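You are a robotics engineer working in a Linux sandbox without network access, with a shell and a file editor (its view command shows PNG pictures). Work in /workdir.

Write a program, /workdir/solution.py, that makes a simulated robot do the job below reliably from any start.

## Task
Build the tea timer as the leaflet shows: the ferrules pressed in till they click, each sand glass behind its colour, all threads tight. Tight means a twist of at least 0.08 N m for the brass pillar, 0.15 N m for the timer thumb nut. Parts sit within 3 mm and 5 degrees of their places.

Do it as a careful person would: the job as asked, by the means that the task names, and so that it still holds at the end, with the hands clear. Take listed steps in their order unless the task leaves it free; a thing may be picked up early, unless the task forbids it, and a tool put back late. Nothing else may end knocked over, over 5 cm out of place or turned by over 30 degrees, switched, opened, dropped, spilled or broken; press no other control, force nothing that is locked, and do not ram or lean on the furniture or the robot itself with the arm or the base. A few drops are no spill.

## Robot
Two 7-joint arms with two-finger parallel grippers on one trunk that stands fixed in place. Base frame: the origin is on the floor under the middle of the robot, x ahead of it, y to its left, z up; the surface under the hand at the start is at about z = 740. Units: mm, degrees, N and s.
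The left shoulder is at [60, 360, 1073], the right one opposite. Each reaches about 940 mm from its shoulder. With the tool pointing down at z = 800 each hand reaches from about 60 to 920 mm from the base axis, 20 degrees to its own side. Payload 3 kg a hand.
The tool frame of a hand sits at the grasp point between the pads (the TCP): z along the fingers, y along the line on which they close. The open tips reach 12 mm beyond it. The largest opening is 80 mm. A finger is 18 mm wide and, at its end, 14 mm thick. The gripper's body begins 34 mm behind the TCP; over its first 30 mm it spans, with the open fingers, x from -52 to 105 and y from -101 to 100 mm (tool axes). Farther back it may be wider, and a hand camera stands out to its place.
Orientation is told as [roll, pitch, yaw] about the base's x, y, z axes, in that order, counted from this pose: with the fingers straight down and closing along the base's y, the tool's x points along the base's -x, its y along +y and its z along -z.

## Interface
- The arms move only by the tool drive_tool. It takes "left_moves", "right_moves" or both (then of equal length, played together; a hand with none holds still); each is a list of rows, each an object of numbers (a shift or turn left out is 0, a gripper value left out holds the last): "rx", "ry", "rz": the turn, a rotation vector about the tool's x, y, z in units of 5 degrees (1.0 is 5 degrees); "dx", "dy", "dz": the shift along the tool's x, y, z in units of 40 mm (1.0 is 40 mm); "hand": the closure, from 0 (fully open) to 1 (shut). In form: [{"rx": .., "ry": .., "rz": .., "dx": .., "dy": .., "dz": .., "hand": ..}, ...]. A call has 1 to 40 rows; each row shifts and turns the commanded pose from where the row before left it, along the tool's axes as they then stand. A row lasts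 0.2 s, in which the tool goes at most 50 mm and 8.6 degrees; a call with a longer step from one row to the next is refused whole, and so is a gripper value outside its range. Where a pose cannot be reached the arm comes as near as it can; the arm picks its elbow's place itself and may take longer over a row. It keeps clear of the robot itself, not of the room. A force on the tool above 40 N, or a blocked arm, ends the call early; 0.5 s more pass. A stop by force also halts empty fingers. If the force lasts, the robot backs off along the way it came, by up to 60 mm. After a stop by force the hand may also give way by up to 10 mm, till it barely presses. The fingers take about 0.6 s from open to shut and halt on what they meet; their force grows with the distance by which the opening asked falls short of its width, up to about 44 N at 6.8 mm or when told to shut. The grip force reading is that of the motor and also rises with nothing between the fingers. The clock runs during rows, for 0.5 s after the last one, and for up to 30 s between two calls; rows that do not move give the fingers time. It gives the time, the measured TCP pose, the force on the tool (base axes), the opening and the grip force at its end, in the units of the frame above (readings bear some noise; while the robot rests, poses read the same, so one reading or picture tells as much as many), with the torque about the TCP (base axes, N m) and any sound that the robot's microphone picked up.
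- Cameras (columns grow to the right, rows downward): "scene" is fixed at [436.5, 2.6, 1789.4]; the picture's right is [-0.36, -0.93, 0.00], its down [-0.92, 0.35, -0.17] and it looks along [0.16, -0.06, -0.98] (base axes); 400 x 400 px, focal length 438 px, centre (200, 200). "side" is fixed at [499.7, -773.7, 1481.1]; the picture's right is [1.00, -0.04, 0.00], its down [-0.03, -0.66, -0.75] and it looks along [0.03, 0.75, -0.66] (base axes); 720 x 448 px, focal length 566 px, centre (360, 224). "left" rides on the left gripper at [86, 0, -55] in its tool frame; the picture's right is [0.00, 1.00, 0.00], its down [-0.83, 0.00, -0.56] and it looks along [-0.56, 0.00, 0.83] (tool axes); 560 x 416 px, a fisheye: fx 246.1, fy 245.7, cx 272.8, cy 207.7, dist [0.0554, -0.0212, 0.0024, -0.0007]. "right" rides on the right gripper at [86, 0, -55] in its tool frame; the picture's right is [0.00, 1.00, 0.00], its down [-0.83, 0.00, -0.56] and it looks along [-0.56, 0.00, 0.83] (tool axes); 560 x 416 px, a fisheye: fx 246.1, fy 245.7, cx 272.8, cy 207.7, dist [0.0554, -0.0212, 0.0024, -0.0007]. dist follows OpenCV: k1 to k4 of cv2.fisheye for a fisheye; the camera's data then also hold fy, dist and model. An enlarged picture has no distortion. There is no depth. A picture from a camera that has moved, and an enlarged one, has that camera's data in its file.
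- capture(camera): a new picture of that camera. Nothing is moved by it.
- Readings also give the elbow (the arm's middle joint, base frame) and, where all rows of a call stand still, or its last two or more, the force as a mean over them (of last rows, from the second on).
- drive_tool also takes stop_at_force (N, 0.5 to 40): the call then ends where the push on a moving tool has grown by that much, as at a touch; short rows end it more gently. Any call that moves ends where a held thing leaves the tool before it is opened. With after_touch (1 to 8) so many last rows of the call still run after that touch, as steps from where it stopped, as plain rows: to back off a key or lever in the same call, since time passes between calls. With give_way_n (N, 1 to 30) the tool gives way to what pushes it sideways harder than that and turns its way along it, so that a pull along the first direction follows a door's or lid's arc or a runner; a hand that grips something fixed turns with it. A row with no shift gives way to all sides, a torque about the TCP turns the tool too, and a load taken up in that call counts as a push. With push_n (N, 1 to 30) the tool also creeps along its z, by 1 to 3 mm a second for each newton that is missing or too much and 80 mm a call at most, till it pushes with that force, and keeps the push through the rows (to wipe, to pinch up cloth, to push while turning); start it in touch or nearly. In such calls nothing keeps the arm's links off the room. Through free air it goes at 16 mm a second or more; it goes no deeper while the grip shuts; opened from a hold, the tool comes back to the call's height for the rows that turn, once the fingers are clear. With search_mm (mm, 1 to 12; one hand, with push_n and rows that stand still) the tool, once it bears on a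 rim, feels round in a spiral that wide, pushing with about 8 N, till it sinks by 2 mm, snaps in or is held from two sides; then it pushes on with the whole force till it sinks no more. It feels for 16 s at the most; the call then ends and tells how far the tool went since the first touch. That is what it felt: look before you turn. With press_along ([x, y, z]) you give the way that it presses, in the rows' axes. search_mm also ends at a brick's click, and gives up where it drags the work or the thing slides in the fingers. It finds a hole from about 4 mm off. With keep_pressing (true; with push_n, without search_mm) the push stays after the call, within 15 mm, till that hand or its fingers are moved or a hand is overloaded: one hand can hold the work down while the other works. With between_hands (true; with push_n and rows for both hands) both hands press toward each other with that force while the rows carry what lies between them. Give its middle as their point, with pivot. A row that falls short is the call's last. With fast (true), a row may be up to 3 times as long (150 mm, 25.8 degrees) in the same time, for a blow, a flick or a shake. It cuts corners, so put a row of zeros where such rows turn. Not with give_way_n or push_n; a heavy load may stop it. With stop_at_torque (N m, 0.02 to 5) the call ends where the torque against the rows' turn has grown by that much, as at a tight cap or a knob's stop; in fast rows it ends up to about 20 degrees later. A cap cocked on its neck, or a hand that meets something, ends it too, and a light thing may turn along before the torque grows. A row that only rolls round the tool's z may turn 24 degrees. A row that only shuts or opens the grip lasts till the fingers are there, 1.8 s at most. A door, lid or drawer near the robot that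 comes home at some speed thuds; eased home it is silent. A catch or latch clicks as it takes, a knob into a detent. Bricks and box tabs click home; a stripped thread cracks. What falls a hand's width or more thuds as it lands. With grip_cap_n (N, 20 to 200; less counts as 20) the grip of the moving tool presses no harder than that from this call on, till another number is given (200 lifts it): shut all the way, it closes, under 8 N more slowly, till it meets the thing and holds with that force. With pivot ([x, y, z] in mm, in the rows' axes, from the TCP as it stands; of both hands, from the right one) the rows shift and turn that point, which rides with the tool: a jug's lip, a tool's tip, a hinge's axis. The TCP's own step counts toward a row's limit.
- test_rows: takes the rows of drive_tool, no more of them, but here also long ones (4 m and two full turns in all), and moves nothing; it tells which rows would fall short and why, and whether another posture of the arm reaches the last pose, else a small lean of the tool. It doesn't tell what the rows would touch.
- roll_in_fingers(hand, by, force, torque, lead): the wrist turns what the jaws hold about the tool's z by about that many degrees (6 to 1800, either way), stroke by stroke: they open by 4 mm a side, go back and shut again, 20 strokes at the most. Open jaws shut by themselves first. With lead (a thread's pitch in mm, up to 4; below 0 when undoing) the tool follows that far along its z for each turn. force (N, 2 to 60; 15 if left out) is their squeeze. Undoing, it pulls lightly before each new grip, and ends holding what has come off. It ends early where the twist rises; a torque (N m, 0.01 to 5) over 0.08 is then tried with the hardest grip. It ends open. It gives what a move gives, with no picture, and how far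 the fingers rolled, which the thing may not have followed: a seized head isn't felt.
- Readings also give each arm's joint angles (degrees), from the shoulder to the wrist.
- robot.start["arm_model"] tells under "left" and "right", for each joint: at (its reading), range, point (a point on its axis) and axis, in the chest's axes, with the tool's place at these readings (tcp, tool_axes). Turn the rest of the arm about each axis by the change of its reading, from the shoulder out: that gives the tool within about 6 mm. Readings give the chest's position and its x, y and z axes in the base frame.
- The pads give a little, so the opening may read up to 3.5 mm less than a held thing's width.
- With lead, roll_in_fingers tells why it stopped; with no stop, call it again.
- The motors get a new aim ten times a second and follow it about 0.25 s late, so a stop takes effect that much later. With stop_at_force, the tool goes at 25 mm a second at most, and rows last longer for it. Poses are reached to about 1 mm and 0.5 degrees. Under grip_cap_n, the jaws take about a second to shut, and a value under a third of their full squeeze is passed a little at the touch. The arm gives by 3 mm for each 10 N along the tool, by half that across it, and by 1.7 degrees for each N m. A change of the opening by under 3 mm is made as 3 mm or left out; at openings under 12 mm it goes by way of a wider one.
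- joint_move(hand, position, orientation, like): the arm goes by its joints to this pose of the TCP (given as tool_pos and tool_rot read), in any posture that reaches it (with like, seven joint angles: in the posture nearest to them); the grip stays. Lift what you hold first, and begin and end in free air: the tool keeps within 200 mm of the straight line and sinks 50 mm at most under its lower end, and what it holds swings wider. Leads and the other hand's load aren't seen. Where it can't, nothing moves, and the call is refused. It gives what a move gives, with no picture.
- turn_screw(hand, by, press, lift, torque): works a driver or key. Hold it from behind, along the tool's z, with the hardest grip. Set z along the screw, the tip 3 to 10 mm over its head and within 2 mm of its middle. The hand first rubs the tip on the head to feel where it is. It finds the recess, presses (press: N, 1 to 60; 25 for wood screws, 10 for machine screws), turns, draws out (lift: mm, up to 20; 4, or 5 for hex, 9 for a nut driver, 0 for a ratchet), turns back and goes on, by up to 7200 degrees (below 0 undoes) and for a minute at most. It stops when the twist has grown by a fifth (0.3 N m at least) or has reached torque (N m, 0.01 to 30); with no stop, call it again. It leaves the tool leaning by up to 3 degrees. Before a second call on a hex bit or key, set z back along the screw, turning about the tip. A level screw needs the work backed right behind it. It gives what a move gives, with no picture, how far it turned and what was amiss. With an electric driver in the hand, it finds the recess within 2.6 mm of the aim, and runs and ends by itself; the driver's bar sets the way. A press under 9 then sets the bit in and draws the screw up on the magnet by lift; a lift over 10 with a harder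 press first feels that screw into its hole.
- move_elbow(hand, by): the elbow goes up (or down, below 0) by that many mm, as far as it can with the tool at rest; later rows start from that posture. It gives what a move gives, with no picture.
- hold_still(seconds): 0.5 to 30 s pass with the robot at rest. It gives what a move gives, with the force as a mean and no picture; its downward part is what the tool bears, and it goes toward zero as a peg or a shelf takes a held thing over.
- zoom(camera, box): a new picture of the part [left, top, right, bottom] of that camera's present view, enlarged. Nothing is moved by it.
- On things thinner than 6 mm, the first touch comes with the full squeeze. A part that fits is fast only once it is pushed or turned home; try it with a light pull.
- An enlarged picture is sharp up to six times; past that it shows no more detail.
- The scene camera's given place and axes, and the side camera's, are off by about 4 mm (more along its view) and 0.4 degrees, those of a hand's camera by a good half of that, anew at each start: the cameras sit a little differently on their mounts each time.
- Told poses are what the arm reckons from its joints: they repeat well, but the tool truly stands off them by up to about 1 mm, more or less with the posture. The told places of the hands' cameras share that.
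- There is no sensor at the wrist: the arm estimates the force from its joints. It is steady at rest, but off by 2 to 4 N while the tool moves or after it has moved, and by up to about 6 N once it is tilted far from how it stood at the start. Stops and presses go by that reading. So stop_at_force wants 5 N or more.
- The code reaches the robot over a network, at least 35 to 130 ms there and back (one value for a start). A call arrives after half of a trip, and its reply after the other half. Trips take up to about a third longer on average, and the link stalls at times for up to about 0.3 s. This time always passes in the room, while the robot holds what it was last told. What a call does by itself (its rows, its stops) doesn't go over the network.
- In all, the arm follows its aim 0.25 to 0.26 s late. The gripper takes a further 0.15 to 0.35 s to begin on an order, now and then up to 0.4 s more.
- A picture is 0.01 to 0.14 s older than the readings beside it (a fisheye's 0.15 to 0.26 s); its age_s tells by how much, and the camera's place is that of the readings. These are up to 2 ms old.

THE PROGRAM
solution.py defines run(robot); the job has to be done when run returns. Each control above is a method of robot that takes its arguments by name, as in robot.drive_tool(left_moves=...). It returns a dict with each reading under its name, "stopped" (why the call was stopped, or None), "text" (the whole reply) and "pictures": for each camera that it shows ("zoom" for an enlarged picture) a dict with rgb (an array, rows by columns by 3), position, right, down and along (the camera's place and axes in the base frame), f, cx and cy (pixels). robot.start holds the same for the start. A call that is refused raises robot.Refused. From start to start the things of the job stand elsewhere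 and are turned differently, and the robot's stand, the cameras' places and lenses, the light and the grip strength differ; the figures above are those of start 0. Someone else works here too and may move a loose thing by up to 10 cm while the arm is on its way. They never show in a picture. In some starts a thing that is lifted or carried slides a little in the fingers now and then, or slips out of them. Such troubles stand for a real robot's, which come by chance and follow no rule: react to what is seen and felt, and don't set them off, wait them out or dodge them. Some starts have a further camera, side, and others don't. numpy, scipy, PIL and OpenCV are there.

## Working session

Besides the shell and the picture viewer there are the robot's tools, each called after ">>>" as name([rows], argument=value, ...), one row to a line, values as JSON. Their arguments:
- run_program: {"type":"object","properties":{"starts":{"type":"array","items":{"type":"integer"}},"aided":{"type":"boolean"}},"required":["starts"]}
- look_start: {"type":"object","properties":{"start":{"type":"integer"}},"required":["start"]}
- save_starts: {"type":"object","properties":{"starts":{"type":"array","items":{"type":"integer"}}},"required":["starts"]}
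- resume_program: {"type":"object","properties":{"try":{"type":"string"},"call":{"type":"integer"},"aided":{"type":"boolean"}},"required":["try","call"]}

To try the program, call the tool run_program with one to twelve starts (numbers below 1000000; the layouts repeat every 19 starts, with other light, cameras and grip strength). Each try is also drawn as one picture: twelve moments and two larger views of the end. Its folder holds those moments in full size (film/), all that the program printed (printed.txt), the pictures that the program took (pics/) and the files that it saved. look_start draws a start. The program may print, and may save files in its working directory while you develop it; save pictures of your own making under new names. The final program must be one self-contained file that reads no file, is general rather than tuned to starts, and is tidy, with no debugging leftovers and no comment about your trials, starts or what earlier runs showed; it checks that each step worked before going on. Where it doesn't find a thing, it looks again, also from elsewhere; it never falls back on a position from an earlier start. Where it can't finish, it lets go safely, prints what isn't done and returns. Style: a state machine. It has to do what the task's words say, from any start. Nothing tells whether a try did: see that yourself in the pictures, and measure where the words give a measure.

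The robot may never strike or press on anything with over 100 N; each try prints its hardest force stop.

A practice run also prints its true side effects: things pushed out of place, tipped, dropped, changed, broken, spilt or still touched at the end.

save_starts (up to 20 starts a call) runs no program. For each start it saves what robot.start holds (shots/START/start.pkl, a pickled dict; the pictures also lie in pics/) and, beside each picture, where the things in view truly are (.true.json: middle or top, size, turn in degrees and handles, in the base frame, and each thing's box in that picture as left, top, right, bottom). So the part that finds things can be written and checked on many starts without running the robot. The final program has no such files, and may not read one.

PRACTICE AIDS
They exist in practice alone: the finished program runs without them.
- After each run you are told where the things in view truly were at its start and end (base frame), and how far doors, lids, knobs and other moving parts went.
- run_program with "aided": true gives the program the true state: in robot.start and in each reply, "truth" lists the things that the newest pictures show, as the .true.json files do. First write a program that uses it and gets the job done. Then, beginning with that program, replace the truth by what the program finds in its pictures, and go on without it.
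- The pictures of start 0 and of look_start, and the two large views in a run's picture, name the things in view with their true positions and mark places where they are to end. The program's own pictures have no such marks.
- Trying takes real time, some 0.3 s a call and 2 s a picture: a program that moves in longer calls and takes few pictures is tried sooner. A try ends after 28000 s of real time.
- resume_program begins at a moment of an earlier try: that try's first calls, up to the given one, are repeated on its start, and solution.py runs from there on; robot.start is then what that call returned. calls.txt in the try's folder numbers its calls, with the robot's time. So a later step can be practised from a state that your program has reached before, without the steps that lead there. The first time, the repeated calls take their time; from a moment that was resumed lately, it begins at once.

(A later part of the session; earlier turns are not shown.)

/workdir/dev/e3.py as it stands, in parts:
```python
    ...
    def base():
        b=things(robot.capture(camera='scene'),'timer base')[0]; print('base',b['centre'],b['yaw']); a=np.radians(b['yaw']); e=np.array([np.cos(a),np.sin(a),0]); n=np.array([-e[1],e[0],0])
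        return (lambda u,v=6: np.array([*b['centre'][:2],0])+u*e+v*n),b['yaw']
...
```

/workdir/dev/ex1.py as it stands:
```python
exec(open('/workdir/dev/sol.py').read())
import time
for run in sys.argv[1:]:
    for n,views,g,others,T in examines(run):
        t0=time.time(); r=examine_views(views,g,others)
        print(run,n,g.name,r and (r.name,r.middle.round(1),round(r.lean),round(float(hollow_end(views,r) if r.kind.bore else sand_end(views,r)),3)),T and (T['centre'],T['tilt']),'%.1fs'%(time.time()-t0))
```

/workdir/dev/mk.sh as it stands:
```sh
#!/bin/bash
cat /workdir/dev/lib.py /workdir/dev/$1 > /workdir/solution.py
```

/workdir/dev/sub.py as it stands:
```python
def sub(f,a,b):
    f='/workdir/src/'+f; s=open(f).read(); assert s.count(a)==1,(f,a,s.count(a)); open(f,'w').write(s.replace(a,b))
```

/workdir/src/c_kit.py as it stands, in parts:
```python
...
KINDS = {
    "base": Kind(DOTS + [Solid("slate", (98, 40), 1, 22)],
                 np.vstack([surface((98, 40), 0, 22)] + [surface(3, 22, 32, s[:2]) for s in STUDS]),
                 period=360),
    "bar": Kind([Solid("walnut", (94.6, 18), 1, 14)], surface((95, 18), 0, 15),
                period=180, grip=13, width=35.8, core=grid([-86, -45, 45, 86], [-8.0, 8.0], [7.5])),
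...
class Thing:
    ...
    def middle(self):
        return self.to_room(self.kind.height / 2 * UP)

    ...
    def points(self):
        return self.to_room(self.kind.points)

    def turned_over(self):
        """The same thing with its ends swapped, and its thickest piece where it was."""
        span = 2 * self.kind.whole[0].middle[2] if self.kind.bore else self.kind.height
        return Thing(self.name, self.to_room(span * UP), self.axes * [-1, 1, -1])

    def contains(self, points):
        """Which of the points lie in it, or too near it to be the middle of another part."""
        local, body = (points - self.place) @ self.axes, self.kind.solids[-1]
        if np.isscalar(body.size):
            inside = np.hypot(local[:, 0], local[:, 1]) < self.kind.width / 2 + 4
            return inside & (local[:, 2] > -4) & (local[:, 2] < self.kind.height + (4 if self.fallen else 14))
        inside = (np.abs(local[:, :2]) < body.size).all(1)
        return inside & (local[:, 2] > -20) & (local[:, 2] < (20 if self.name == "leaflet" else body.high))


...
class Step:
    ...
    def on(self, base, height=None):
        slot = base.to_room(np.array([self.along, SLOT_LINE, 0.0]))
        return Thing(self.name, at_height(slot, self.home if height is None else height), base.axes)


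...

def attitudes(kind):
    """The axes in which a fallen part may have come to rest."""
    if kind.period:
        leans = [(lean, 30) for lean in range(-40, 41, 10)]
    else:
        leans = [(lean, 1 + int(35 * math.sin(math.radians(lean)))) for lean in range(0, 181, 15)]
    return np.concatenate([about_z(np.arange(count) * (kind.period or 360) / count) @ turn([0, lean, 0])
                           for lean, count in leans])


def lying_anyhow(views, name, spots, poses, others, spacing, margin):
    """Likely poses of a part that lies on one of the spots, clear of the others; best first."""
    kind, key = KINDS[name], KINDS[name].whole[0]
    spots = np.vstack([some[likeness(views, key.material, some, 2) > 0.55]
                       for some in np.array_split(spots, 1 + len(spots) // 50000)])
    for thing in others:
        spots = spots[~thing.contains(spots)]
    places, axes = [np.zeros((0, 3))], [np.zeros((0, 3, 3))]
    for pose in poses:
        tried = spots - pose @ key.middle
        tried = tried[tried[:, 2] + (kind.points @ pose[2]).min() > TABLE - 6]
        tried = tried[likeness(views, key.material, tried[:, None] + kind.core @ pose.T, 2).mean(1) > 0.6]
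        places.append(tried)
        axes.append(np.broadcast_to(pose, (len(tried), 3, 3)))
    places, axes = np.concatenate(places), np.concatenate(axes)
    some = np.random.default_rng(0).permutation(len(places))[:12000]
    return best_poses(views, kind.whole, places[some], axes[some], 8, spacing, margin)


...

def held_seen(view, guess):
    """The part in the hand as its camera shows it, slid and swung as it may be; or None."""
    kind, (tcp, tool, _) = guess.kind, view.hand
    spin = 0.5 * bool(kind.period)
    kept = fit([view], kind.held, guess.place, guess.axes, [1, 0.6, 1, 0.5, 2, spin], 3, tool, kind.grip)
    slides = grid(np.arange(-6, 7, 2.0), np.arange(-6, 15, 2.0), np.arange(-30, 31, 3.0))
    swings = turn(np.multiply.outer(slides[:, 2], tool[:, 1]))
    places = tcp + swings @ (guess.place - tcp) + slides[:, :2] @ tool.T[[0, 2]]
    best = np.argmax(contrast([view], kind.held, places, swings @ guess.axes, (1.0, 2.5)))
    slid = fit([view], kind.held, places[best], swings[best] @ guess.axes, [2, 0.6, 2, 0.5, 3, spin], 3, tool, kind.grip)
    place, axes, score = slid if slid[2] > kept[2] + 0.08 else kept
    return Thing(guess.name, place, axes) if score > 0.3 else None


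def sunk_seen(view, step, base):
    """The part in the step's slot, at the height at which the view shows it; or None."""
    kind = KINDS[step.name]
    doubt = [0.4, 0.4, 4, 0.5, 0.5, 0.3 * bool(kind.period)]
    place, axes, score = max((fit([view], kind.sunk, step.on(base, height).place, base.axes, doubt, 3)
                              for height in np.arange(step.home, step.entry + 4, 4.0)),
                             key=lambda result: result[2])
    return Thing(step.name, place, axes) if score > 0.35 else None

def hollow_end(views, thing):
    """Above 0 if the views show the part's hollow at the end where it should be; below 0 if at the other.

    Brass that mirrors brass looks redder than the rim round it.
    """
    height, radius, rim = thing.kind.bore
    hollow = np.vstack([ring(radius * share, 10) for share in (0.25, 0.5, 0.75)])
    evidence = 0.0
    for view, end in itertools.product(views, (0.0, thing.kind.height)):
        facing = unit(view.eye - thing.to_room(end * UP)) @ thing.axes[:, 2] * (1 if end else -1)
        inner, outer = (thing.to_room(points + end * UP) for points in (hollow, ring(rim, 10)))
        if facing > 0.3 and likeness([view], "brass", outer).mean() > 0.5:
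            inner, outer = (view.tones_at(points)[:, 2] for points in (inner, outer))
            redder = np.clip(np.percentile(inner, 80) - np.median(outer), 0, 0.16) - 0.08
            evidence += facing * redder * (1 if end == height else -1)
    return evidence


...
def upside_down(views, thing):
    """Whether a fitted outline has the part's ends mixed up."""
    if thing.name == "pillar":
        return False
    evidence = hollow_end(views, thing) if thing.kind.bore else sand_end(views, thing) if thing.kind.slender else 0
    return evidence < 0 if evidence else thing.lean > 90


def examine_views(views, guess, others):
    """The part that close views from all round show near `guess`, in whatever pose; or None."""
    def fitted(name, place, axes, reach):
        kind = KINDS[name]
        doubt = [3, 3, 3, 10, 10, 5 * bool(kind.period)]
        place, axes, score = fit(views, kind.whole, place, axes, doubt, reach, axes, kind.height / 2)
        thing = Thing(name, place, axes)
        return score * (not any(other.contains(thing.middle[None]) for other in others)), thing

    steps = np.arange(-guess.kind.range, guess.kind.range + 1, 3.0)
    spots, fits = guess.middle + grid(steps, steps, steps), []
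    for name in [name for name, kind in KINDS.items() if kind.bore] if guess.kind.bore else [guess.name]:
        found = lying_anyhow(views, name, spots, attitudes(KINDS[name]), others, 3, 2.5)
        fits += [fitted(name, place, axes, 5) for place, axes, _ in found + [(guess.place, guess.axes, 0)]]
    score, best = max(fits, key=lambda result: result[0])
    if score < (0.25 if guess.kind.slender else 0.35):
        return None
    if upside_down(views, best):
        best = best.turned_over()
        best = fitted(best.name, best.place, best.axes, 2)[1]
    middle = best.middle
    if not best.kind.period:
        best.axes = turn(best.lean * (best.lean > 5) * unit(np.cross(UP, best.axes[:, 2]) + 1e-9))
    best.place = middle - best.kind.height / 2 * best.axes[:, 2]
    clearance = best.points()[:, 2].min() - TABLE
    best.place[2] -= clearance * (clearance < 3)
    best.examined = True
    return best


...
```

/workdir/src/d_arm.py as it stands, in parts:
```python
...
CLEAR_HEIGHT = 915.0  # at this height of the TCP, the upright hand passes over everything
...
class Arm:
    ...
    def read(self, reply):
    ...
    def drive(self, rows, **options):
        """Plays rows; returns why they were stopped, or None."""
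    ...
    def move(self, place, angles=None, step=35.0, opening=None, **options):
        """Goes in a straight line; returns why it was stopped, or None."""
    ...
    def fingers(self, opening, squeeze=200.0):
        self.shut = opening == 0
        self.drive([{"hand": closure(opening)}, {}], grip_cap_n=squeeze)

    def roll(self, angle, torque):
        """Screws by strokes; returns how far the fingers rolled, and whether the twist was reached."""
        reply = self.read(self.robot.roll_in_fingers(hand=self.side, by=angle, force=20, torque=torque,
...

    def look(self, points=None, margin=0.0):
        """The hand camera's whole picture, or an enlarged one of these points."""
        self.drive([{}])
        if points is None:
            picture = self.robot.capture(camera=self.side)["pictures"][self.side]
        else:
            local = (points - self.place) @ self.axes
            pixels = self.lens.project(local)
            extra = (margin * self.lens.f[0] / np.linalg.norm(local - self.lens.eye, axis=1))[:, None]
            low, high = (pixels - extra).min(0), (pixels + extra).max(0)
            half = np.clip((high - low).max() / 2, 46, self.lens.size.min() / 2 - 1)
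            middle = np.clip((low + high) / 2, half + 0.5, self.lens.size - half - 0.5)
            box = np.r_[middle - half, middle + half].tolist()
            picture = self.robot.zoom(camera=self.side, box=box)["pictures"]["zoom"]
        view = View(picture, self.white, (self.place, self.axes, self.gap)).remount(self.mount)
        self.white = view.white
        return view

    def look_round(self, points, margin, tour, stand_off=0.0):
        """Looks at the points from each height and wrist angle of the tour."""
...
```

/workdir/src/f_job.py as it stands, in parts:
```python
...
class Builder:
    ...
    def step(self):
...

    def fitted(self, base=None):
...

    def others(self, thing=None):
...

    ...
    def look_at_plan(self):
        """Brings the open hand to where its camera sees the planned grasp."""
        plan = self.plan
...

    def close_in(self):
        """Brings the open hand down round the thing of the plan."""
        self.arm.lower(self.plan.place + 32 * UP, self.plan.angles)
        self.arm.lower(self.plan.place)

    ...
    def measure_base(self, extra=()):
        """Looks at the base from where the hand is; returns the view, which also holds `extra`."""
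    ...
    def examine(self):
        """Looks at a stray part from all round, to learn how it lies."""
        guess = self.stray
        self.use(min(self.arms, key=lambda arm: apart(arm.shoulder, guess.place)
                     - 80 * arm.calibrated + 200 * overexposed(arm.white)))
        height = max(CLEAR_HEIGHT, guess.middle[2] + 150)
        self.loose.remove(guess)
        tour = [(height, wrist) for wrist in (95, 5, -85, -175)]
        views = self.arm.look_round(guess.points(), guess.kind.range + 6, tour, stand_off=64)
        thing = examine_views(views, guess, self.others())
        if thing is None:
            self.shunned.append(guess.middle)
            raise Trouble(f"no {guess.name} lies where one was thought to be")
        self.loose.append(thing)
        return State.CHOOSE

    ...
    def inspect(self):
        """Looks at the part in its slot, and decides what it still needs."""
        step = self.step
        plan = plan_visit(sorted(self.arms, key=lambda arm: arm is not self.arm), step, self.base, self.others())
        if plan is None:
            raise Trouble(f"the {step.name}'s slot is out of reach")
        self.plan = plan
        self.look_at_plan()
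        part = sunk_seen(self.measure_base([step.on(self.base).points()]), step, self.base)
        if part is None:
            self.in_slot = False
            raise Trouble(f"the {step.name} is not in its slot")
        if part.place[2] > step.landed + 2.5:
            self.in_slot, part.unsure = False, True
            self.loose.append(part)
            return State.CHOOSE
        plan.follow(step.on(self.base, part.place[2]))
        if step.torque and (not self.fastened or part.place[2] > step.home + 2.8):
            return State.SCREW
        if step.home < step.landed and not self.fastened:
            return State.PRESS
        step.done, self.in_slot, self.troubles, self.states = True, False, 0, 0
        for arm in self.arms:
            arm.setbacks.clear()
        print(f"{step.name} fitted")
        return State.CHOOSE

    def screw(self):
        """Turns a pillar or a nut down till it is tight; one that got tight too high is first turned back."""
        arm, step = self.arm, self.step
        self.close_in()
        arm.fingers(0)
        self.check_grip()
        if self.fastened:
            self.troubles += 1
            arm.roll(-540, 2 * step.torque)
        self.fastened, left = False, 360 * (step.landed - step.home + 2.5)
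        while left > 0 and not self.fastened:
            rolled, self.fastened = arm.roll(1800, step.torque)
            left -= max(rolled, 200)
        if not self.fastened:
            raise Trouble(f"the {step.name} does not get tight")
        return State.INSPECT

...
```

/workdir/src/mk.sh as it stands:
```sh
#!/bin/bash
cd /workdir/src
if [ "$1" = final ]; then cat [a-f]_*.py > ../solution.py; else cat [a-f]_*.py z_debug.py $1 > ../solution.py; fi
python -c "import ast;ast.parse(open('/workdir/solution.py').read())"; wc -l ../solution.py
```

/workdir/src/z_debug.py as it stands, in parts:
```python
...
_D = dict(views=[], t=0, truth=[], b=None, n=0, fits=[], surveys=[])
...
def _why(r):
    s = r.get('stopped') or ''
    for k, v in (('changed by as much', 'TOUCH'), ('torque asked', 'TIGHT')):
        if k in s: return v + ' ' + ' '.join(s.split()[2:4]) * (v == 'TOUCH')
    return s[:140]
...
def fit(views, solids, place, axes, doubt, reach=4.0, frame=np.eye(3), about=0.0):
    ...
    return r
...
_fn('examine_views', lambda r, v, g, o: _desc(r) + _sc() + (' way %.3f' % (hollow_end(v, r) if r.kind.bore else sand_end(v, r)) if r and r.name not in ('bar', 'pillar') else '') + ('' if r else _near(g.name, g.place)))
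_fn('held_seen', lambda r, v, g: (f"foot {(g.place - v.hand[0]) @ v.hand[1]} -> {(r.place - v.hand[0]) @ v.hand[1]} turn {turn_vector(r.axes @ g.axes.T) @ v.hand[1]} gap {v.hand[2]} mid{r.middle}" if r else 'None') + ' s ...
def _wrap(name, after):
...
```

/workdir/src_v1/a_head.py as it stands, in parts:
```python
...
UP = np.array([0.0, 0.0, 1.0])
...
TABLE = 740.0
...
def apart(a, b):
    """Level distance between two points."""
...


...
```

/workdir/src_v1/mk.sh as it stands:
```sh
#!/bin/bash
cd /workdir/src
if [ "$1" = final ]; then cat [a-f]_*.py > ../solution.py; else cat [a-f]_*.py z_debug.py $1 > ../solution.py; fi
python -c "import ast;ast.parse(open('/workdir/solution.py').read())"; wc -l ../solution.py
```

View /workdir/view/show.png

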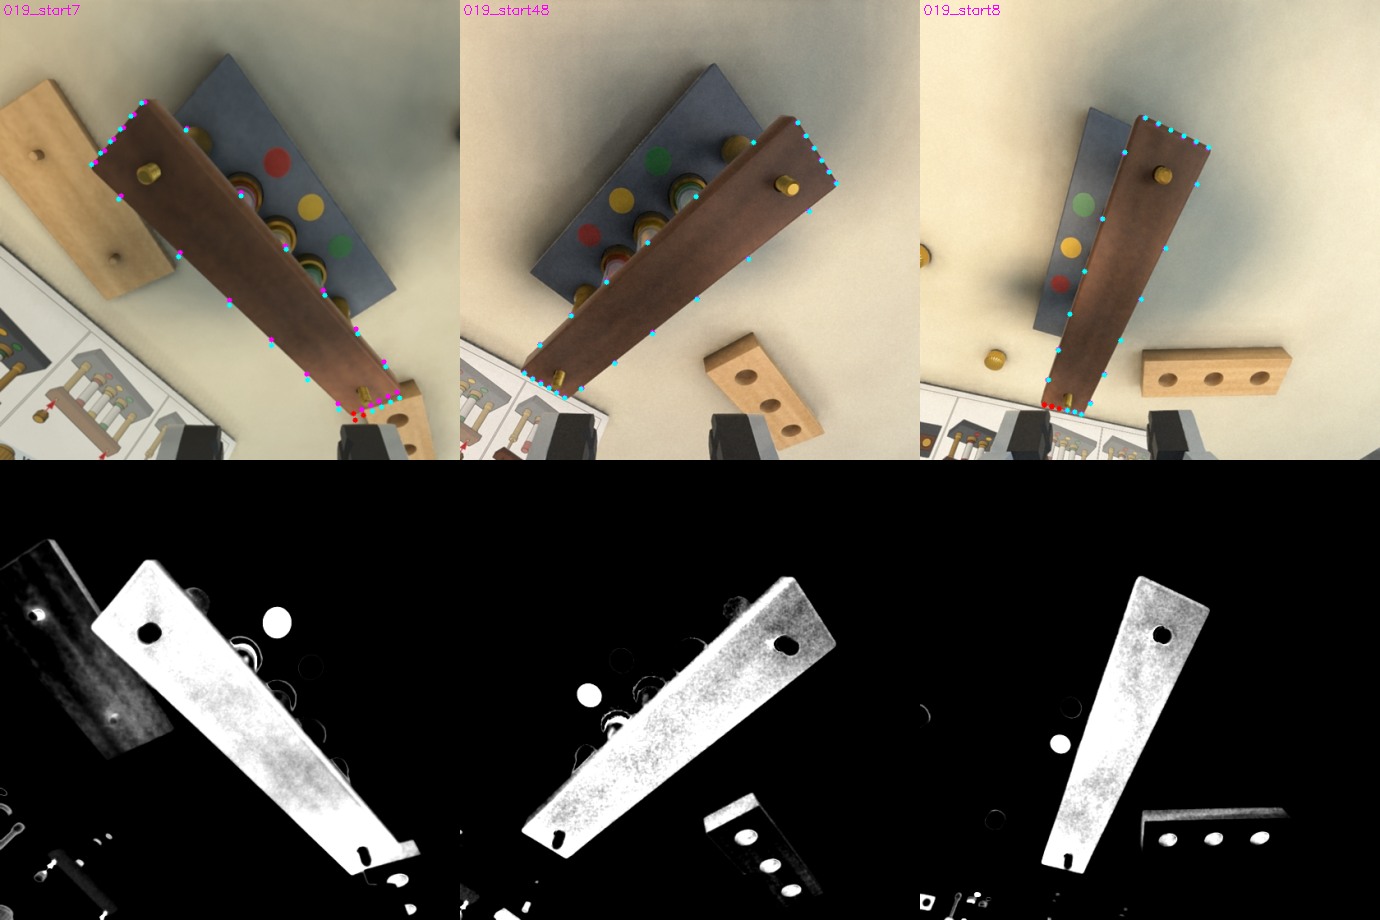

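```bash
cd /workdir; cat > /tmp/e.py <<'EOF'
exec(open('/workdir/dev/sub.py').read())
s=open('/workdir/src/c_kit.py').read()
a=s.index('def held_seen'); b=s.index('def hollow_end')
s=s[:a]+'''def held_seen(view, guess):
    """The part in the hand as its camera shows it; or None. One view tells depth badly, so it may only slide down."""
    kind, tool = guess.kind, view.hand[1]
    doubt = [0.8, 0.6, 1.5, 0.5, 2, 0.5 * bool(kind.period)]
    fits = [fit([view], kind.held, guess.place - slide * UP, guess.axes, doubt, 3, tool, kind.grip)
            for slide in (0, 4, 8, 12)]
    place, axes, score = max(fits, key=lambda result: result[2] + 0.2 * (result is fits[0]))
    return Thing(guess.name, place, axes) if score > 0.3 else None


def sunk_seen(views, step, base):
    """The part in the step's slot, at the height at which the views show it; or None."""
    kind = KINDS[step.name]
    doubt = [0.4, 0.4, 4, 0.5, 0.5, 0.3 * bool(kind.period)]
    place, axes, score = max((fit(views, kind.sunk, step.on(base, height).place, base.axes, doubt, 3)
                              for height in np.arange(step.home, step.entry + 4, 4.0)),
                             key=lambda result: result[2])
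    return Thing(step.name, place, axes) if score > 0.35 else None


'''+s[b:]
open('/workdir/src/c_kit.py','w').write(s)
sub('c_kit.py','''def attitudes(kind):
    """The axes in which a fallen part may have come to rest."""''','''def attitudes(kind, pitch=15):
    """The axes in which a fallen part may have come to rest, about `pitch` apart."""''')
sub('c_kit.py','''[(lean, 1 + int(35 * math.sin(math.radians(lean)))) for lean in range(0, 181, 15)]''','''[(lean, 1 + int(525 / pitch * math.sin(math.radians(lean)))) for lean in range(0, 181, pitch)]''')
sub('c_kit.py','''def lying_anyhow(views''','''def vacant(points, name, others):
    """Which of the points can be the middle of such a part. The bar alone may lie across other parts."""
    free = np.ones(len(points), bool)
    for thing in others:
        if name != "bar" or not thing.kind.grip:
            free &= ~thing.contains(points)
    return free


def lying_anyhow(views''')
sub('c_kit.py','''    for thing in others:
        spots = spots[~thing.contains(spots)]
''','''    spots = spots[vacant(spots, name, others)]
''')
sub('c_kit.py','''        return score * (not any(other.contains(thing.middle[None]) for other in others)), thing
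''','''        return score * vacant(thing.middle[None], name, others)[0], thing
''')
sub('c_kit.py','''    score, best = max(fits, key=lambda result: result[0])
    if score < (0.25 if guess.kind.slender else 0.35):
        return None
    if upside_down(views, best):
        best = best.turned_over()
        best = fitted(best.name, best.place, best.axes, 2)[1]
''','''    best = max(fits, key=lambda result: result[0])[1]
    if best.kind.bore:  # a stubby part looks much the same in many attitudes
        fits += [fitted(best.name, best.middle - best.kind.height / 2 * axes[:, 2], axes, 3)
                 for axes in attitudes(best.kind, 45)]
    score, best = max(fits, key=lambda result: result[0])
    if score < (0.25 if guess.kind.slender else 0.35):
        return None
    if upside_down(views, best):
        over = best.turned_over()
        other_score, over = fitted(over.name, over.place, over.axes, 2)
        best = over if other_score > score - 0.12 else best
''')
sub('c_kit.py','''        return inside & (local[:, 2] > -20) & (local[:, 2] < (20 if self.name == "leaflet" else body.high))''',
'''        high = np.where(points[:, 2] > TABLE + 40, 50, 20) if self.name == "leaflet" else body.high
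        return inside & (local[:, 2] > -20) & (local[:, 2] < high)''')
sub('d_arm.py','''    def look(self, points=None''','''    def twist(self, torque):
        """Turns on by a short stroke with the hardest grip; returns whether the twist was reached."""
        opening, angles = self.gap, self.angles
        self.fingers(0)
        stopped = self.drive([{"rz": 0.3}] * 24, stop_at_torque=torque)
        self.fingers(opening)
        self.move(self.place, angles)
        return "torque grew" in (stopped or "")

    def look(self, points=None''')
sub('f_job.py','''            rolled, self.fastened = arm.roll(1800, step.torque)
            left -= max(rolled, 200)
''','''            rolled, tight = arm.roll(1800, step.torque)
            self.fastened = tight or arm.twist(step.torque)
            left -= max(rolled, 200)
''')
sub('f_job.py','''    def close_in(self):''','''    def look_all_round(self, thing):
        """Close views of a thing from four sides."""
        tour = [(max(CLEAR_HEIGHT, thing.middle[2] + 150), wrist) for wrist in (95, 5, -85, -175)]
        return self.arm.look_round(thing.points(), thing.kind.range + 6, tour, stand_off=64)

    def close_in(self):''')
sub('f_job.py','''        height = max(CLEAR_HEIGHT, guess.middle[2] + 150)
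        self.loose.remove(guess)
        tour = [(height, wrist) for wrist in (95, 5, -85, -175)]
        views = self.arm.look_round(guess.points(), guess.kind.range + 6, tour, stand_off=64)
        thing = examine_views(views, guess, self.others())
''','''        self.loose.remove(guess)
        thing = examine_views(self.look_all_round(guess), guess, self.others())
''')
sub('f_job.py','''        part = sunk_seen(self.measure_base([step.on(self.base).points()]), step, self.base)
        if part is None:
''','''        views = [self.measure_base([step.on(self.base).points()])]
        part = sunk_seen(views, step, self.base)
        highest = step.home + 2.8 if step.torque and self.fastened else step.landed + 2.5
        if part is None or part.place[2] > highest:
            part = sunk_seen(views + self.look_all_round(step.on(self.base)), step, self.base)
            self.look_at_plan()
        if part is None:
''')
sub('f_job.py','''(not self.fastened or part.place[2] > step.home + 2.8)''','''(not self.fastened or part.place[2] > highest)''')
sub('z_debug.py','''+ ' sc%.2f,%.2f' % tuple(_D['fits'][-2:])''','''+ ' sc%s' % np.array(_D['fits'][-4:])''')
sub('z_debug.py','''('torque asked', 'TIGHT'))''','''('torque asked', 'TIGHT'), ('torque grew', 'TWIST'))''')
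EOF
python /tmp/e.py && src/mk.sh && python dev/ex1.py 019_start8 019_start7 018_start17 018_start7 017_start20 2>&1 | awk '!($3=="pillar" && ++p>2)' | cut -c1-150;  python dev/ex1.py 017_start7 | grep -v glass | cut -c1-150
```

```text
1791 ../solution.py
019_start8 239 ferrule ('ferrule', array([435.2, 217.1, 749. ]), 0, 0.252) ([434.0, 218.0, 749.0], 0) 5.3s
019_start8 287 ferrule ('ferrule', array([443.6, 242.8, 749. ]), 0, 0.262) ([443.0, 243.0, 749.0], 0) 5.4s
019_start8 590 nut ('nut', array([713.5, 109.3, 870.2]), 90, -0.013) ([712.0, 110.0, 870.0], 90) 5.9s
019_start8 785 nut ('nut', array([ 517.3, -198. ,  751.1]), 93, 0.086) ([517.0, -198.0, 751.0], 90) 4.0s
019_start8 813 nut ('nut', array([421.2, -58.2, 748.5]), 0, 0.202) ([421.0, -58.0, 748.0], 0) 4.4s
019_start7 169 pillar ('pillar', array([ 420.6, -160.1,  794. ]), 0, 0.0) ([420.0, -160.0, 794.0], 0) 1.0s
019_start7 252 ferrule ('ferrule', array([478.5, 160.8, 749. ]), 0, 0.261) ([478.0, 161.0, 749.0], 0) 3.8s
019_start7 513 bar ('bar', array([636.2,  75.2, 851.3]), 0, 0.0) ([636.0, 76.0, 852.0], 0) 5.1s
019_start7 550 bar ('bar', array([636.4,  75. , 851.7]), 0, 0.0) ([636.0, 76.0, 852.0], 0) 4.3s
019_start7 586 bar None ([636.0, 76.0, 852.0], 0) 0.1s
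019_start7 623 bar None ([636.0, 76.0, 852.0], 0) 0.7s
019_start7 660 nut None ([641.0, 246.0, 748.0], 0) 0.9s
019_start7 704 nut None ([641.0, 246.0, 748.0], 0) 0.9s
019_start7 716 bar None ([636.0, 76.0, 852.0], 0) 3.9s
019_start7 783 nut None ([641.0, 246.0, 748.0], 0) 0.9s
019_start7 819 bar ('bar', array([635.4,  74.8, 851.5]), 0, 0.0) ([636.0, 76.0, 852.0], 0) 3.3s
019_start7 855 nut ('nut', array([641.4, 246.4, 749.6]), 6, 0.189) ([641.0, 246.0, 748.0], 0) 2.6s
019_start7 869 bar None ([636.0, 76.0, 852.0], 0) 0.1s
019_start7 905 bar ('bar', array([635.4,  75.2, 850.6]), 3, 0.0) ([636.0, 76.0, 852.0], 0) 3.5s
018_start17 232 ferrule ('ferrule', array([600.6, 179.2, 749. ]), 0, 0.24) ([600.0, 179.0, 749.0], 0) 3.8s
018_start7 235 ferrule ('ferrule', array([608.5, 232. , 749. ]), 0, 0.261) ([608.0, 232.0, 749.0], 0) 3.6s
018_start7 327 ferrule ('ferrule', array([503.1, 159.8, 753.7]), 91, 0.081) ([503.0, 160.0, 754.0], 90) 3.6s
018_start7 355 ferrule ('ferrule', array([480.2, 238.1, 749. ]), 0, 0.196) ([480.0, 238.0, 749.0], 0) 3.6s
018_start7 517 bar ('bar', array([433.3, -17.3, 747.2]), 0, 0.0) ([433.0, -17.0, 747.0], 0) 1.8s
018_start7 584 bar None ([634.0, 76.0, 852.0], 0) 0.1s
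018_start7 620 bar None ([634.0, 76.0, 852.0], 0) 0.1s
018_start7 657 bar None ([634.0, 76.0, 852.0], 0) 0.5s
018_start7 693 nut None ([641.0, 246.0, 748.0], 0) 0.8s
018_start7 729 bar None ([634.0, 76.0, 852.0], 0) 0.1s
018_start7 765 nut ('nut', array([641.7, 245.9, 748.5]), 0, 0.194) ([641.0, 246.0, 748.0], 0) 2.7s
018_start7 778 bar ('bar', array([635.5,  76.4, 851.1]), 1, 0.0) ([634.0, 76.0, 852.0], 0) 4.3s
018_start7 814 bar None ([634.0, 76.0, 852.0], 0) 0.1s
018_start7 850 bar None ([634.0, 76.0, 852.0], 0) 0.3s
018_start7 886 bar None ([634.0, 76.0, 852.0], 0) 0.1s
018_start7 922 bar None ([634.0, 76.0, 852.0], 0) 0.1s
017_start20 125 ferrule ('ferrule', array([372.3, -53.1, 753.7]), 91, 0.076) ([372.0, -52.0, 754.0], 90) 4.0s
017_start20 153 ferrule ('ferrule', array([418.9,  57.1, 749. ]), 0, 0.257) ([418.0, 58.0, 749.0], 0) 4.6s
017_start20 222 nut ('nut', array([ 404.2, -246.3,  748.5]), 0, 0.225) ([404.0, -246.0, 748.0], 0) 5.0s
017_start20 273 nut ('nut', array([ 498.4, -229.9,  751.1]), 92, 0.083) ([498.0, -229.0, 751.0], 90) 4.2s
017_start20 301 nut ('nut', array([ 523.4, -262.2,  748.5]), 0, 0.226) ([523.0, -261.0, 748.0], 0) 3.8s
017_start20 349 nut ('nut', array([ 523.7, -262.8,  749.4]), 5, 0.224) ([523.0, -261.0, 748.0], 0) 3.7s
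017_start20 417 pillar ('pillar', array([ 633.2, -112.3,  748.9]), 90, 0.045) ([633.0, -111.0, 749.0], 90) 1.4s
017_start7 125 nut ('nut', array([434.7, 175.8, 751.2]), 89, 0.086) ([434.0, 176.0, 751.0], 90) 5.1s
017_start7 152 nut ('nut', array([ 422. , -160.5,  751.1]), 91, 0.014) ([421.0, -160.0, 751.0], 90) 3.9s
017_start7 180 nut ('nut', array([ 498.6, -181.2,  748.5]), 0, 0.13) ([498.0, -181.0, 748.0], 0) 4.4s
017_start7 229 nut ('nut', array([ 509.2, -168.1,  751.2]), 92, 0.073) ([509.0, -167.0, 751.0], 90) 4.7s
017_start7 257 nut ('nut', array([ 498.3, -181.8,  748.5]), 0, 0.213) ([498.0, -181.0, 748.0], 0) 3.9s
017_start7 326 ferrule ('ferrule', array([498.2, 203.1, 749. ]), 0, 0.196) ([498.0, 203.0, 749.0], 0) 3.8s
017_start7 338 nut None ([641.0, 246.0, 748.0], 0) 1.8s
017_start7 375 nut ('nut', array([ 420.1, -161.3,  748.5]), 0, 0.205) ([420.0, -161.0, 748.0], 0) 3.6s
017_start7 423 ferrule ('ferrule', array([441.4, 194.1, 749. ]), 0, 0.262) ([441.0, 195.0, 749.0], 0) 3.9s
017_start7 491 ferrule ('ferrule', array([437.7,  15.8, 753.6]), 90, 0.085) ([437.0, 16.0, 754.0], 90) 3.9s
017_start7 517 ferrule ('ferrule', array([437.8,  82.7, 753.6]), 91, 0.012) ([438.0, 83.0, 753.0], 90) 3.7s
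017_start7 545 ferrule ('ferrule', array([441.6,  80.7, 749. ]), 0, 0.261) ([441.0, 81.0, 749.0], 0) 4.4s
017_start7 595 ferrule ('ferrule', array([411.4, 103.6, 749. ]), 0, 0.196) ([411.0, 104.0, 749.0], 0) 4.2s
```

```bash
cd /workdir; cat > /tmp/e.py <<'EOF'
exec(open('/workdir/dev/sub.py').read())
sub('f_job.py','''            self.fastened = tight or arm.twist(step.torque)
            left -= max(rolled, 200)
''','''            left -= max(rolled, 200)
            far_enough = left < 500  # it takes two of three signs: the strokes' stop, their sum, and a test
            self.fastened = tight and far_enough or (tight or far_enough) and arm.twist(step.torque)
''')
EOF
python /tmp/e.py && src/mk.sh
```

```text
1792 ../solution.py
```

>>> run_program(starts=[100,101,102,103,104,105,106,107])

```text
start 100: the program ran to its end; ended at 1708 s after 819 calls; force stops 3, the hardest at 43 N; side effects: none; picture: runs/023_start100/film.png
truly, at the start (base frame, mm): timer base middle [729.0, -53.0, 756.0], turned -176.0 degrees; green sand glass middle [835.0, 159.0, 791.0], turned -67.0 degrees; yellow sand glass middle [856.0, 108.0, 791.0], turned -67.0 degrees; red sand glass middle [814.0, 210.0, 791.0], turned -67.0 degrees; walnut bar middle [505.0, -193.0, 747.0], turned 2.0 degrees; brass pillar middle [728.0, -207.0, 804.0], turned -51.0 degrees; timer thumb nut middle [583.0, -67.0, 748.0], turned -97.0 degrees; brass pillar middle [779.0, -269.0, 804.0], turned -51.0 degrees; timer thumb nut middle [543.0, -23.0, 748.0], turned 167.0 degrees; brass ferrule middle [644.0, 40.0, 749.0], turned -113.0 degrees; brass ferrule middle [609.0, 105.0, 749.0], turned -87.0 degrees; brass ferrule middle [551.0, 248.0, 749.0], turned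 74.0 degrees; pillar board middle [754.0, -238.0, 750.0], turned -51.0 degrees; leaflet middle [955.0, -191.0, 873.0], turned -88.0 degrees; glass holder middle [835.0, 159.0, 752.0], turned -67.0 degrees
truly, at the end (base frame, mm): timer base middle [705.0, -91.0, 756.0], turned 164.0 degrees; green sand glass middle [739.0, -108.0, 804.0], turned -73.0 degrees; yellow sand glass middle [704.0, -97.0, 804.0], turned -89.0 degrees; red sand glass middle [668.0, -87.0, 804.0], turned -58.0 degrees; walnut bar middle [704.0, -97.0, 852.0], turned -16.0 degrees; brass pillar middle [629.0, -75.0, 816.0], turned -27.0 degrees; timer thumb nut middle [583.0, -67.0, 748.0], turned -97.0 degrees; brass pillar middle [779.0, -119.0, 816.0], turned -12.0 degrees; timer thumb nut middle [779.0, -119.0, 867.0], turned 139.0 degrees; brass ferrule middle [704.0, -97.0, 764.0], turned 118.0 degrees; brass ferrule middle [739.0, -107.0, 764.0], turned 42.0 degrees; brass ferrule middle [668.0, -87.0, 764.0], turned 67.0 degrees
#240 grasp: the ferrule is not in the fingers
#520 find: the right arm was stopped: stopped in row 3 (right hand): the fo
#549 find: the right arm was stopped: stopped in row 3 (right hand): the fo
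#582 grasp: the left arm was stopped: stopped in row 3 (left hand): the for
#611 find: the right arm was stopped: stopped in row 3 (right hand): the fo
#640 find: the right arm was stopped: stopped in row 3 (right hand): the fo
#669 find: the right arm was stopped: stopped in row 2 (right hand): the fo
#698 find: the right arm was stopped: stopped in row 3 (right hand): the fo
#727 find: the right arm was stopped: stopped in row 3 (right hand): the fo
#756 find: the right arm was stopped: stopped in row 3 (right hand): the fo
#785 find: the right arm was stopped: stopped in row 3 (right hand): the fo
#814 find: the right arm was stopped: stopped in row 3 (right hand): the fo
#814 not done: nut
#819 END t=1708 undone 1 surveys 13 mem 244MB

start 101: the program ran to its end; ended at 1279 s after 475 calls; force stops 2, the hardest at 41 N; side effects: none; picture: runs/023_start101/film.png
truly, at the start (base frame, mm): timer base middle [723.0, -75.0, 756.0], turned 76.0 degrees; green sand glass middle [719.0, 157.0, 791.0], turned -98.0 degrees; yellow sand glass middle [711.0, 103.0, 791.0], turned -98.0 degrees; red sand glass middle [726.0, 212.0, 791.0], turned -98.0 degrees; walnut bar middle [526.0, -196.0, 747.0], turned -50.0 degrees; brass pillar middle [764.0, -242.0, 804.0], turned -74.0 degrees; timer thumb nut middle [636.0, -215.0, 748.0], turned 168.0 degrees; brass pillar middle [786.0, -319.0, 804.0], turned -74.0 degrees; timer thumb nut middle [621.0, -405.0, 748.0], turned 90.0 degrees; brass ferrule middle [534.0, -39.0, 749.0], turned -128.0 degrees; brass ferrule middle [603.0, 100.0, 749.0], turned -82.0 degrees; brass ferrule middle [565.0, 174.0, 749.0], turned 155.0 degrees; glass holder middle [719.0, 157.0, 752.0], turned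 -98.0 degrees; pillar board middle [775.0, -280.0, 750.0], turned -74.0 degrees
truly, at the end (base frame, mm): timer base middle [721.0, -74.0, 756.0], turned 76.0 degrees; green sand glass middle [706.0, -109.0, 804.0], turned -97.0 degrees; yellow sand glass middle [716.0, -73.0, 804.0], turned -166.0 degrees; red sand glass middle [724.0, -37.0, 804.0], turned -172.0 degrees; walnut bar middle [715.0, -74.0, 852.0], turned 76.0 degrees; brass pillar middle [696.0, -149.0, 816.0], turned -127.0 degrees; timer thumb nut middle [734.0, 3.0, 867.0], turned -157.0 degrees; brass pillar middle [734.0, 3.0, 816.0], turned -47.0 degrees; timer thumb nut middle [696.0, -149.0, 867.0], turned 165.0 degrees; brass ferrule middle [706.0, -109.0, 764.0], turned -82.0 degrees; brass ferrule middle [724.0, -37.0, 764.0], turned 139.0 degrees; brass ferrule middle [715.0, -73.0, 764.0], turned -159.0 degrees
#472 the tea timer is built
#475 END t=1279 undone 0 surveys 1 mem 229MB

start 102: the program ran to its end; ended at 1303 s after 476 calls; force stops 1, the hardest at 40 N; side effects: none; picture: runs/023_start102/film.png
truly, at the start (base frame, mm): timer base middle [630.0, 76.0, 756.0], turned -86.0 degrees; green sand glass middle [661.0, 369.0, 791.0], turned -104.0 degrees; yellow sand glass middle [648.0, 315.0, 791.0], turned -104.0 degrees; red sand glass middle [674.0, 422.0, 791.0], turned -104.0 degrees; walnut bar middle [433.0, -17.0, 747.0], turned -16.0 degrees; brass pillar middle [751.0, 18.0, 804.0], turned -102.0 degrees; timer thumb nut middle [641.0, 246.0, 748.0], turned -75.0 degrees; brass pillar middle [734.0, -61.0, 804.0], turned -102.0 degrees; timer thumb nut middle [489.0, 101.0, 748.0], turned -17.0 degrees; brass ferrule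 middle [478.0, 161.0, 749.0], turned -46.0 degrees; brass ferrule middle [521.0, 265.0, 749.0], turned 124.0 degrees; brass ferrule middle [468.0, 358.0, 749.0], turned -89.0 degrees; glass holder middle [661.0, 369.0, 752.0], turned -104.0 degrees; pillar board middle [742.0, -21.0, 750.0], turned -102.0 degrees
truly, at the end (base frame, mm): timer base middle [628.0, 76.0, 756.0], turned -86.0 degrees; green sand glass middle [632.0, 113.0, 804.0], turned -107.0 degrees; yellow sand glass middle [635.0, 76.0, 804.0], turned -152.0 degrees; red sand glass middle [637.0, 39.0, 804.0], turned -164.0 degrees; walnut bar middle [634.0, 77.0, 852.0], turned -86.0 degrees; brass pillar middle [639.0, -2.0, 816.0], turned -107.0 degrees; timer thumb nut middle [639.0, -2.0, 867.0], turned -44.0 degrees; brass pillar middle [629.0, 154.0, 816.0], turned -81.0 degrees; timer thumb nut middle [629.0, 154.0, 867.0], turned -20.0 degrees; brass ferrule middle [634.0, 76.0, 764.0], turned -58.0 degrees; brass ferrule middle [637.0, 39.0, 764.0], turned -138.0 degrees; brass ferrule middle [631.0, 113.0, 764.0], turned -130.0 degrees; caddy middle [450.0, -780.0, 775.0], turned 0.0 degrees; glass holder middle [660.0, 369.0, 752.0], turned -104.0 degrees; honey middle [420.0, -865.0, 768.0], turned -20.0 degrees
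#473 the tea timer is built
#476 END t=1303 undone 0 surveys 1 mem 230MB

start 103: the program ran to its end; ended at 1329 s after 512 calls; force stops 0; side effects: none; picture: runs/023_start103/film.png
truly, at the start (base frame, mm): timer base middle [654.0, 107.0, 756.0], turned 2.0 degrees; green sand glass middle [739.0, 290.0, 791.0], turned -66.0 degrees; yellow sand glass middle [761.0, 240.0, 791.0], turned -66.0 degrees; red sand glass middle [717.0, 341.0, 791.0], turned -66.0 degrees; walnut bar middle [543.0, -144.0, 747.0], turned -72.0 degrees; brass pillar middle [758.0, -180.0, 804.0], turned -75.0 degrees; timer thumb nut middle [823.0, 40.0, 748.0], turned -120.0 degrees; brass pillar middle [778.0, -257.0, 804.0], turned -75.0 degrees; timer thumb nut middle [723.0, -53.0, 748.0], turned 69.0 degrees; brass ferrule middle [482.0, 145.0, 749.0], turned 80.0 degrees; brass ferrule middle [580.0, 256.0, 749.0], turned 2.0 degrees; brass ferrule middle [647.0, 208.0, 749.0], turned -99.0 degrees; pillar board middle [768.0, -218.0, 750.0], turned -75.0 degrees; glass holder middle [739.0, 290.0, 752.0], turned -66.0 degrees
truly, at the end (base frame, mm): timer base middle [653.0, 107.0, 756.0], turned 2.0 degrees; green sand glass middle [615.0, 111.0, 804.0], turned -25.0 degrees; yellow sand glass middle [653.0, 112.0, 804.0], turned -8.0 degrees; red sand glass middle [689.0, 115.0, 804.0], turned 125.0 degrees; walnut bar middle [652.0, 113.0, 852.0], turned 3.0 degrees; brass pillar middle [575.0, 110.0, 816.0], turned -67.0 degrees; timer thumb nut middle [731.0, 116.0, 867.0], turned -98.0 degrees; brass pillar middle [731.0, 116.0, 816.0], turned -62.0 degrees; timer thumb nut middle [575.0, 110.0, 867.0], turned 79.0 degrees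; brass ferrule middle [653.0, 113.0, 764.0], turned 163.0 degrees; brass ferrule middle [616.0, 111.0, 764.0], turned 69.0 degrees; brass ferrule middle [690.0, 115.0, 764.0], turned 58.0 degrees; caddy middle [500.0, -830.0, 775.0], turned 0.0 degrees
#165 grasp: the ferrule is not in the fingers
#509 the tea timer is built
#512 END t=1329 undone 0 surveys 2 mem 244MB

start 104: the program ran to its end; ended at 1355 s after 540 calls; force stops 1, the hardest at 42 N; side effects: none; picture: runs/023_start104/film.png
truly, at the start (base frame, mm): timer base middle [440.0, 95.0, 756.0], turned 90.0 degrees; green sand glass middle [713.0, 150.0, 791.0], turned -69.0 degrees; yellow sand glass middle [733.0, 98.0, 791.0], turned -69.0 degrees; red sand glass middle [694.0, 201.0, 791.0], turned -69.0 degrees; walnut bar middle [683.0, -285.0, 747.0], turned 90.0 degrees; brass pillar middle [784.0, -117.0, 804.0], turned -91.0 degrees; timer thumb nut middle [734.0, -42.0, 748.0], turned 11.0 degrees; brass pillar middle [784.0, -197.0, 804.0], turned -91.0 degrees; timer thumb nut middle [623.0, -49.0, 748.0], turned 17.0 degrees; brass ferrule middle [534.0, 20.0, 749.0], turned 18.0 degrees; brass ferrule middle [588.0, 107.0, 749.0], turned -58.0 degrees; brass ferrule middle [675.0, 291.0, 749.0], turned -123.0 degrees; pillar board middle [784.0, -157.0, 750.0], turned -91.0 degrees; glass holder middle [713.0, 150.0, 752.0], turned -69.0 degrees
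truly, at the end (base frame, mm): timer base middle [438.0, 95.0, 756.0], turned 91.0 degrees; green sand glass middle [433.0, 58.0, 804.0], turned -104.0 degrees; yellow sand glass middle [432.0, 95.0, 804.0], turned -124.0 degrees; red sand glass middle [432.0, 132.0, 804.0], turned -133.0 degrees; walnut bar middle [432.0, 95.0, 852.0], turned 91.0 degrees; brass pillar middle [431.0, 173.0, 816.0], turned -83.0 degrees; timer thumb nut middle [431.0, 173.0, 867.0], turned 42.0 degrees; brass pillar middle [434.0, 17.0, 816.0], turned -28.0 degrees; timer thumb nut middle [434.0, 17.0, 867.0], turned 70.0 degrees; brass ferrule middle [431.0, 132.0, 764.0], turned -60.0 degrees; brass ferrule middle [433.0, 58.0, 764.0], turned -2.0 degrees; brass ferrule middle [432.0, 95.0, 764.0], turned 153.0 degrees; caddy middle [500.0, -880.0, 775.0], turned 0.0 degrees
#127 align: the pillar is not in the fingers
#537 the tea timer is built
#540 END t=1355 undone 0 surveys 2 mem 244MB

start 105: the program ran to its end; ended at 1281 s after 480 calls; force stops 2, the hardest at 44 N; side effects: none; picture: runs/023_start105/film.png
truly, at the start (base frame, mm): timer base middle [687.0, 25.0, 756.0], turned -10.0 degrees; green sand glass middle [776.0, 250.0, 791.0], turned -107.0 degrees; yellow sand glass middle [760.0, 198.0, 791.0], turned -107.0 degrees; red sand glass middle [793.0, 303.0, 791.0], turned -107.0 degrees; walnut bar middle [701.0, -208.0, 747.0], turned 88.0 degrees; brass pillar middle [807.0, -217.0, 804.0], turned -105.0 degrees; timer thumb nut middle [627.0, -308.0, 748.0], turned -117.0 degrees; brass pillar middle [786.0, -294.0, 804.0], turned -105.0 degrees; timer thumb nut middle [598.0, -210.0, 748.0], turned 31.0 degrees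; brass ferrule middle [657.0, 141.0, 749.0], turned -118.0 degrees; brass ferrule middle [543.0, 186.0, 749.0], turned -78.0 degrees; brass ferrule middle [667.0, 219.0, 749.0], turned 57.0 degrees; pillar board middle [797.0, -255.0, 750.0], turned -105.0 degrees; glass holder middle [776.0, 250.0, 752.0], turned -107.0 degrees
truly, at the end (base frame, mm): timer base middle [688.0, 25.0, 756.0], turned -9.0 degrees; green sand glass middle [653.0, 37.0, 804.0], turned -33.0 degrees; yellow sand glass middle [690.0, 31.0, 804.0], turned -73.0 degrees; red sand glass middle [725.0, 25.0, 804.0], turned 84.0 degrees; walnut bar middle [689.0, 31.0, 852.0], turned -9.0 degrees; brass pillar middle [766.0, 18.0, 816.0], turned -104.0 degrees; timer thumb nut middle [612.0, 44.0, 867.0], turned -94.0 degrees; brass pillar middle [612.0, 44.0, 816.0], turned -74.0 degrees; timer thumb nut middle [766.0, 18.0, 867.0], turned 80.0 degrees; brass ferrule middle [726.0, 25.0, 764.0], turned 129.0 degrees; brass ferrule middle [653.0, 37.0, 764.0], turned -134.0 degrees; brass ferrule middle [689.0, 31.0, 764.0], turned 118.0 degrees
#477 the tea timer is built
#480 END t=1281 undone 0 surveys 1 mem 226MB

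start 106: the program ran to its end; ended at 1425 s after 547 calls; force stops 1, the hardest at 43 N; side effects: none; picture: runs/023_start106/film.png
truly, at the start (base frame, mm): timer base middle [454.0, -89.0, 756.0], turned 10.0 degrees; green sand glass middle [691.0, 309.0, 791.0], turned -129.0 degrees; yellow sand glass middle [656.0, 266.0, 791.0], turned -129.0 degrees; red sand glass middle [725.0, 352.0, 791.0], turned -129.0 degrees; walnut bar middle [608.0, -145.0, 747.0], turned 97.0 degrees; brass pillar middle [706.0, -171.0, 804.0], turned -86.0 degrees; timer thumb nut middle [729.0, -11.0, 748.0], turned -33.0 degrees; brass pillar middle [712.0, -251.0, 804.0], turned -86.0 degrees; timer thumb nut middle [559.0, -279.0, 748.0], turned -155.0 degrees; brass ferrule middle [529.0, 74.0, 749.0], turned -178.0 degrees; brass ferrule middle [490.0, 204.0, 749.0], turned -91.0 degrees; brass ferrule middle [581.0, 245.0, 749.0], turned -6.0 degrees; pillar board middle [709.0, -211.0, 750.0], turned -86.0 degrees; glass holder middle [691.0, 309.0, 752.0], turned -129.0 degrees; leaflet middle [898.0, -60.0, 873.0], turned -83.0 degrees
truly, at the end (base frame, mm): timer base middle [454.0, -88.0, 756.0], turned 10.0 degrees; green sand glass middle [417.0, -88.0, 804.0], turned -133.0 degrees; yellow sand glass middle [453.0, -81.0, 804.0], turned 80.0 degrees; red sand glass middle [490.0, -75.0, 804.0], turned 76.0 degrees; walnut bar middle [453.0, -82.0, 852.0], turned 10.0 degrees; brass pillar middle [377.0, -95.0, 816.0], turned -70.0 degrees; timer thumb nut middle [530.0, -69.0, 867.0], turned -18.0 degrees; brass pillar middle [530.0, -69.0, 816.0], turned -66.0 degrees; timer thumb nut middle [377.0, -95.0, 867.0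], turned -109.0 degrees; brass ferrule middle [453.0, -82.0, 764.0], turned 162.0 degrees; brass ferrule middle [417.0, -88.0, 764.0], turned -132.0 degrees; brass ferrule middle [490.0, -75.0, 764.0], turned 178.0 degrees; caddy middle [450.0, -830.0, 775.0], turned 0.0 degrees; glass holder middle [691.0, 309.0, 752.0], turned -129.0 degrees
#397 grasp: the part slipped out of the right hand
#424 survey: the base is not seen
#544 the tea timer is built
#547 END t=1425 undone 0 surveys 3 mem 231MB

start 107: the program ran to its end; ended at 1335 s after 535 calls; force stops 0; side effects: none; picture: runs/023_start107/film.png
truly, at the start (base frame, mm): timer base middle [620.0, 45.0, 756.0], turned 169.0 degrees; green sand glass middle [784.0, 286.0, 791.0], turned -96.0 degrees; yellow sand glass middle [778.0, 231.0, 791.0], turned -96.0 degrees; red sand glass middle [790.0, 341.0, 791.0], turned -96.0 degrees; walnut bar middle [753.0, -302.0, 747.0], turned 4.0 degrees; brass pillar middle [789.0, -84.0, 804.0], turned -55.0 degrees; timer thumb nut middle [688.0, -96.0, 748.0], turned 169.0 degrees; brass pillar middle [835.0, -150.0, 804.0], turned -55.0 degrees; timer thumb nut middle [532.0, -168.0, 748.0], turned -14.0 degrees; brass ferrule middle [676.0, 170.0, 749.0], turned -113.0 degrees; brass ferrule middle [608.0, 168.0, 749.0], turned -141.0 degrees; brass ferrule middle [550.0, 273.0, 749.0], turned -100.0 degrees; glass holder middle [784.0, 286.0, 752.0], turned -96.0 degrees; pillar board middle [812.0, -117.0, 750.0], turned -55.0 degrees
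truly, at the end (base frame, mm): timer base middle [623.0, 43.0, 756.0], turned 169.0 degrees; green sand glass middle [658.0, 30.0, 804.0], turned 153.0 degrees; yellow sand glass middle [622.0, 37.0, 804.0], turned -82.0 degrees; red sand glass middle [585.0, 43.0, 804.0], turned -99.0 degrees; walnut bar middle [622.0, 37.0, 852.0], turned -10.0 degrees; brass pillar middle [698.0, 23.0, 816.0], turned -82.0 degrees; timer thumb nut middle [545.0, 51.0, 867.0], turned 93.0 degrees; brass pillar middle [545.0, 51.0, 816.0], turned -10.0 degrees; timer thumb nut middle [698.0, 23.0, 867.0], turned 3.0 degrees; brass ferrule middle [621.0, 37.0, 764.0], turned -134.0 degrees; brass ferrule middle [585.0, 44.0, 764.0], turned -112.0 degrees; brass ferrule middle [658.0, 30.0, 764.0], turned 113.0 degrees; caddy middle [550.0, -830.0, 775.0], turned 0.0 degrees
#166 grasp: the ferrule is not in the fingers
#532 the tea timer is built
#535 END t=1335 undone 0 surveys 2 mem 243MB
```

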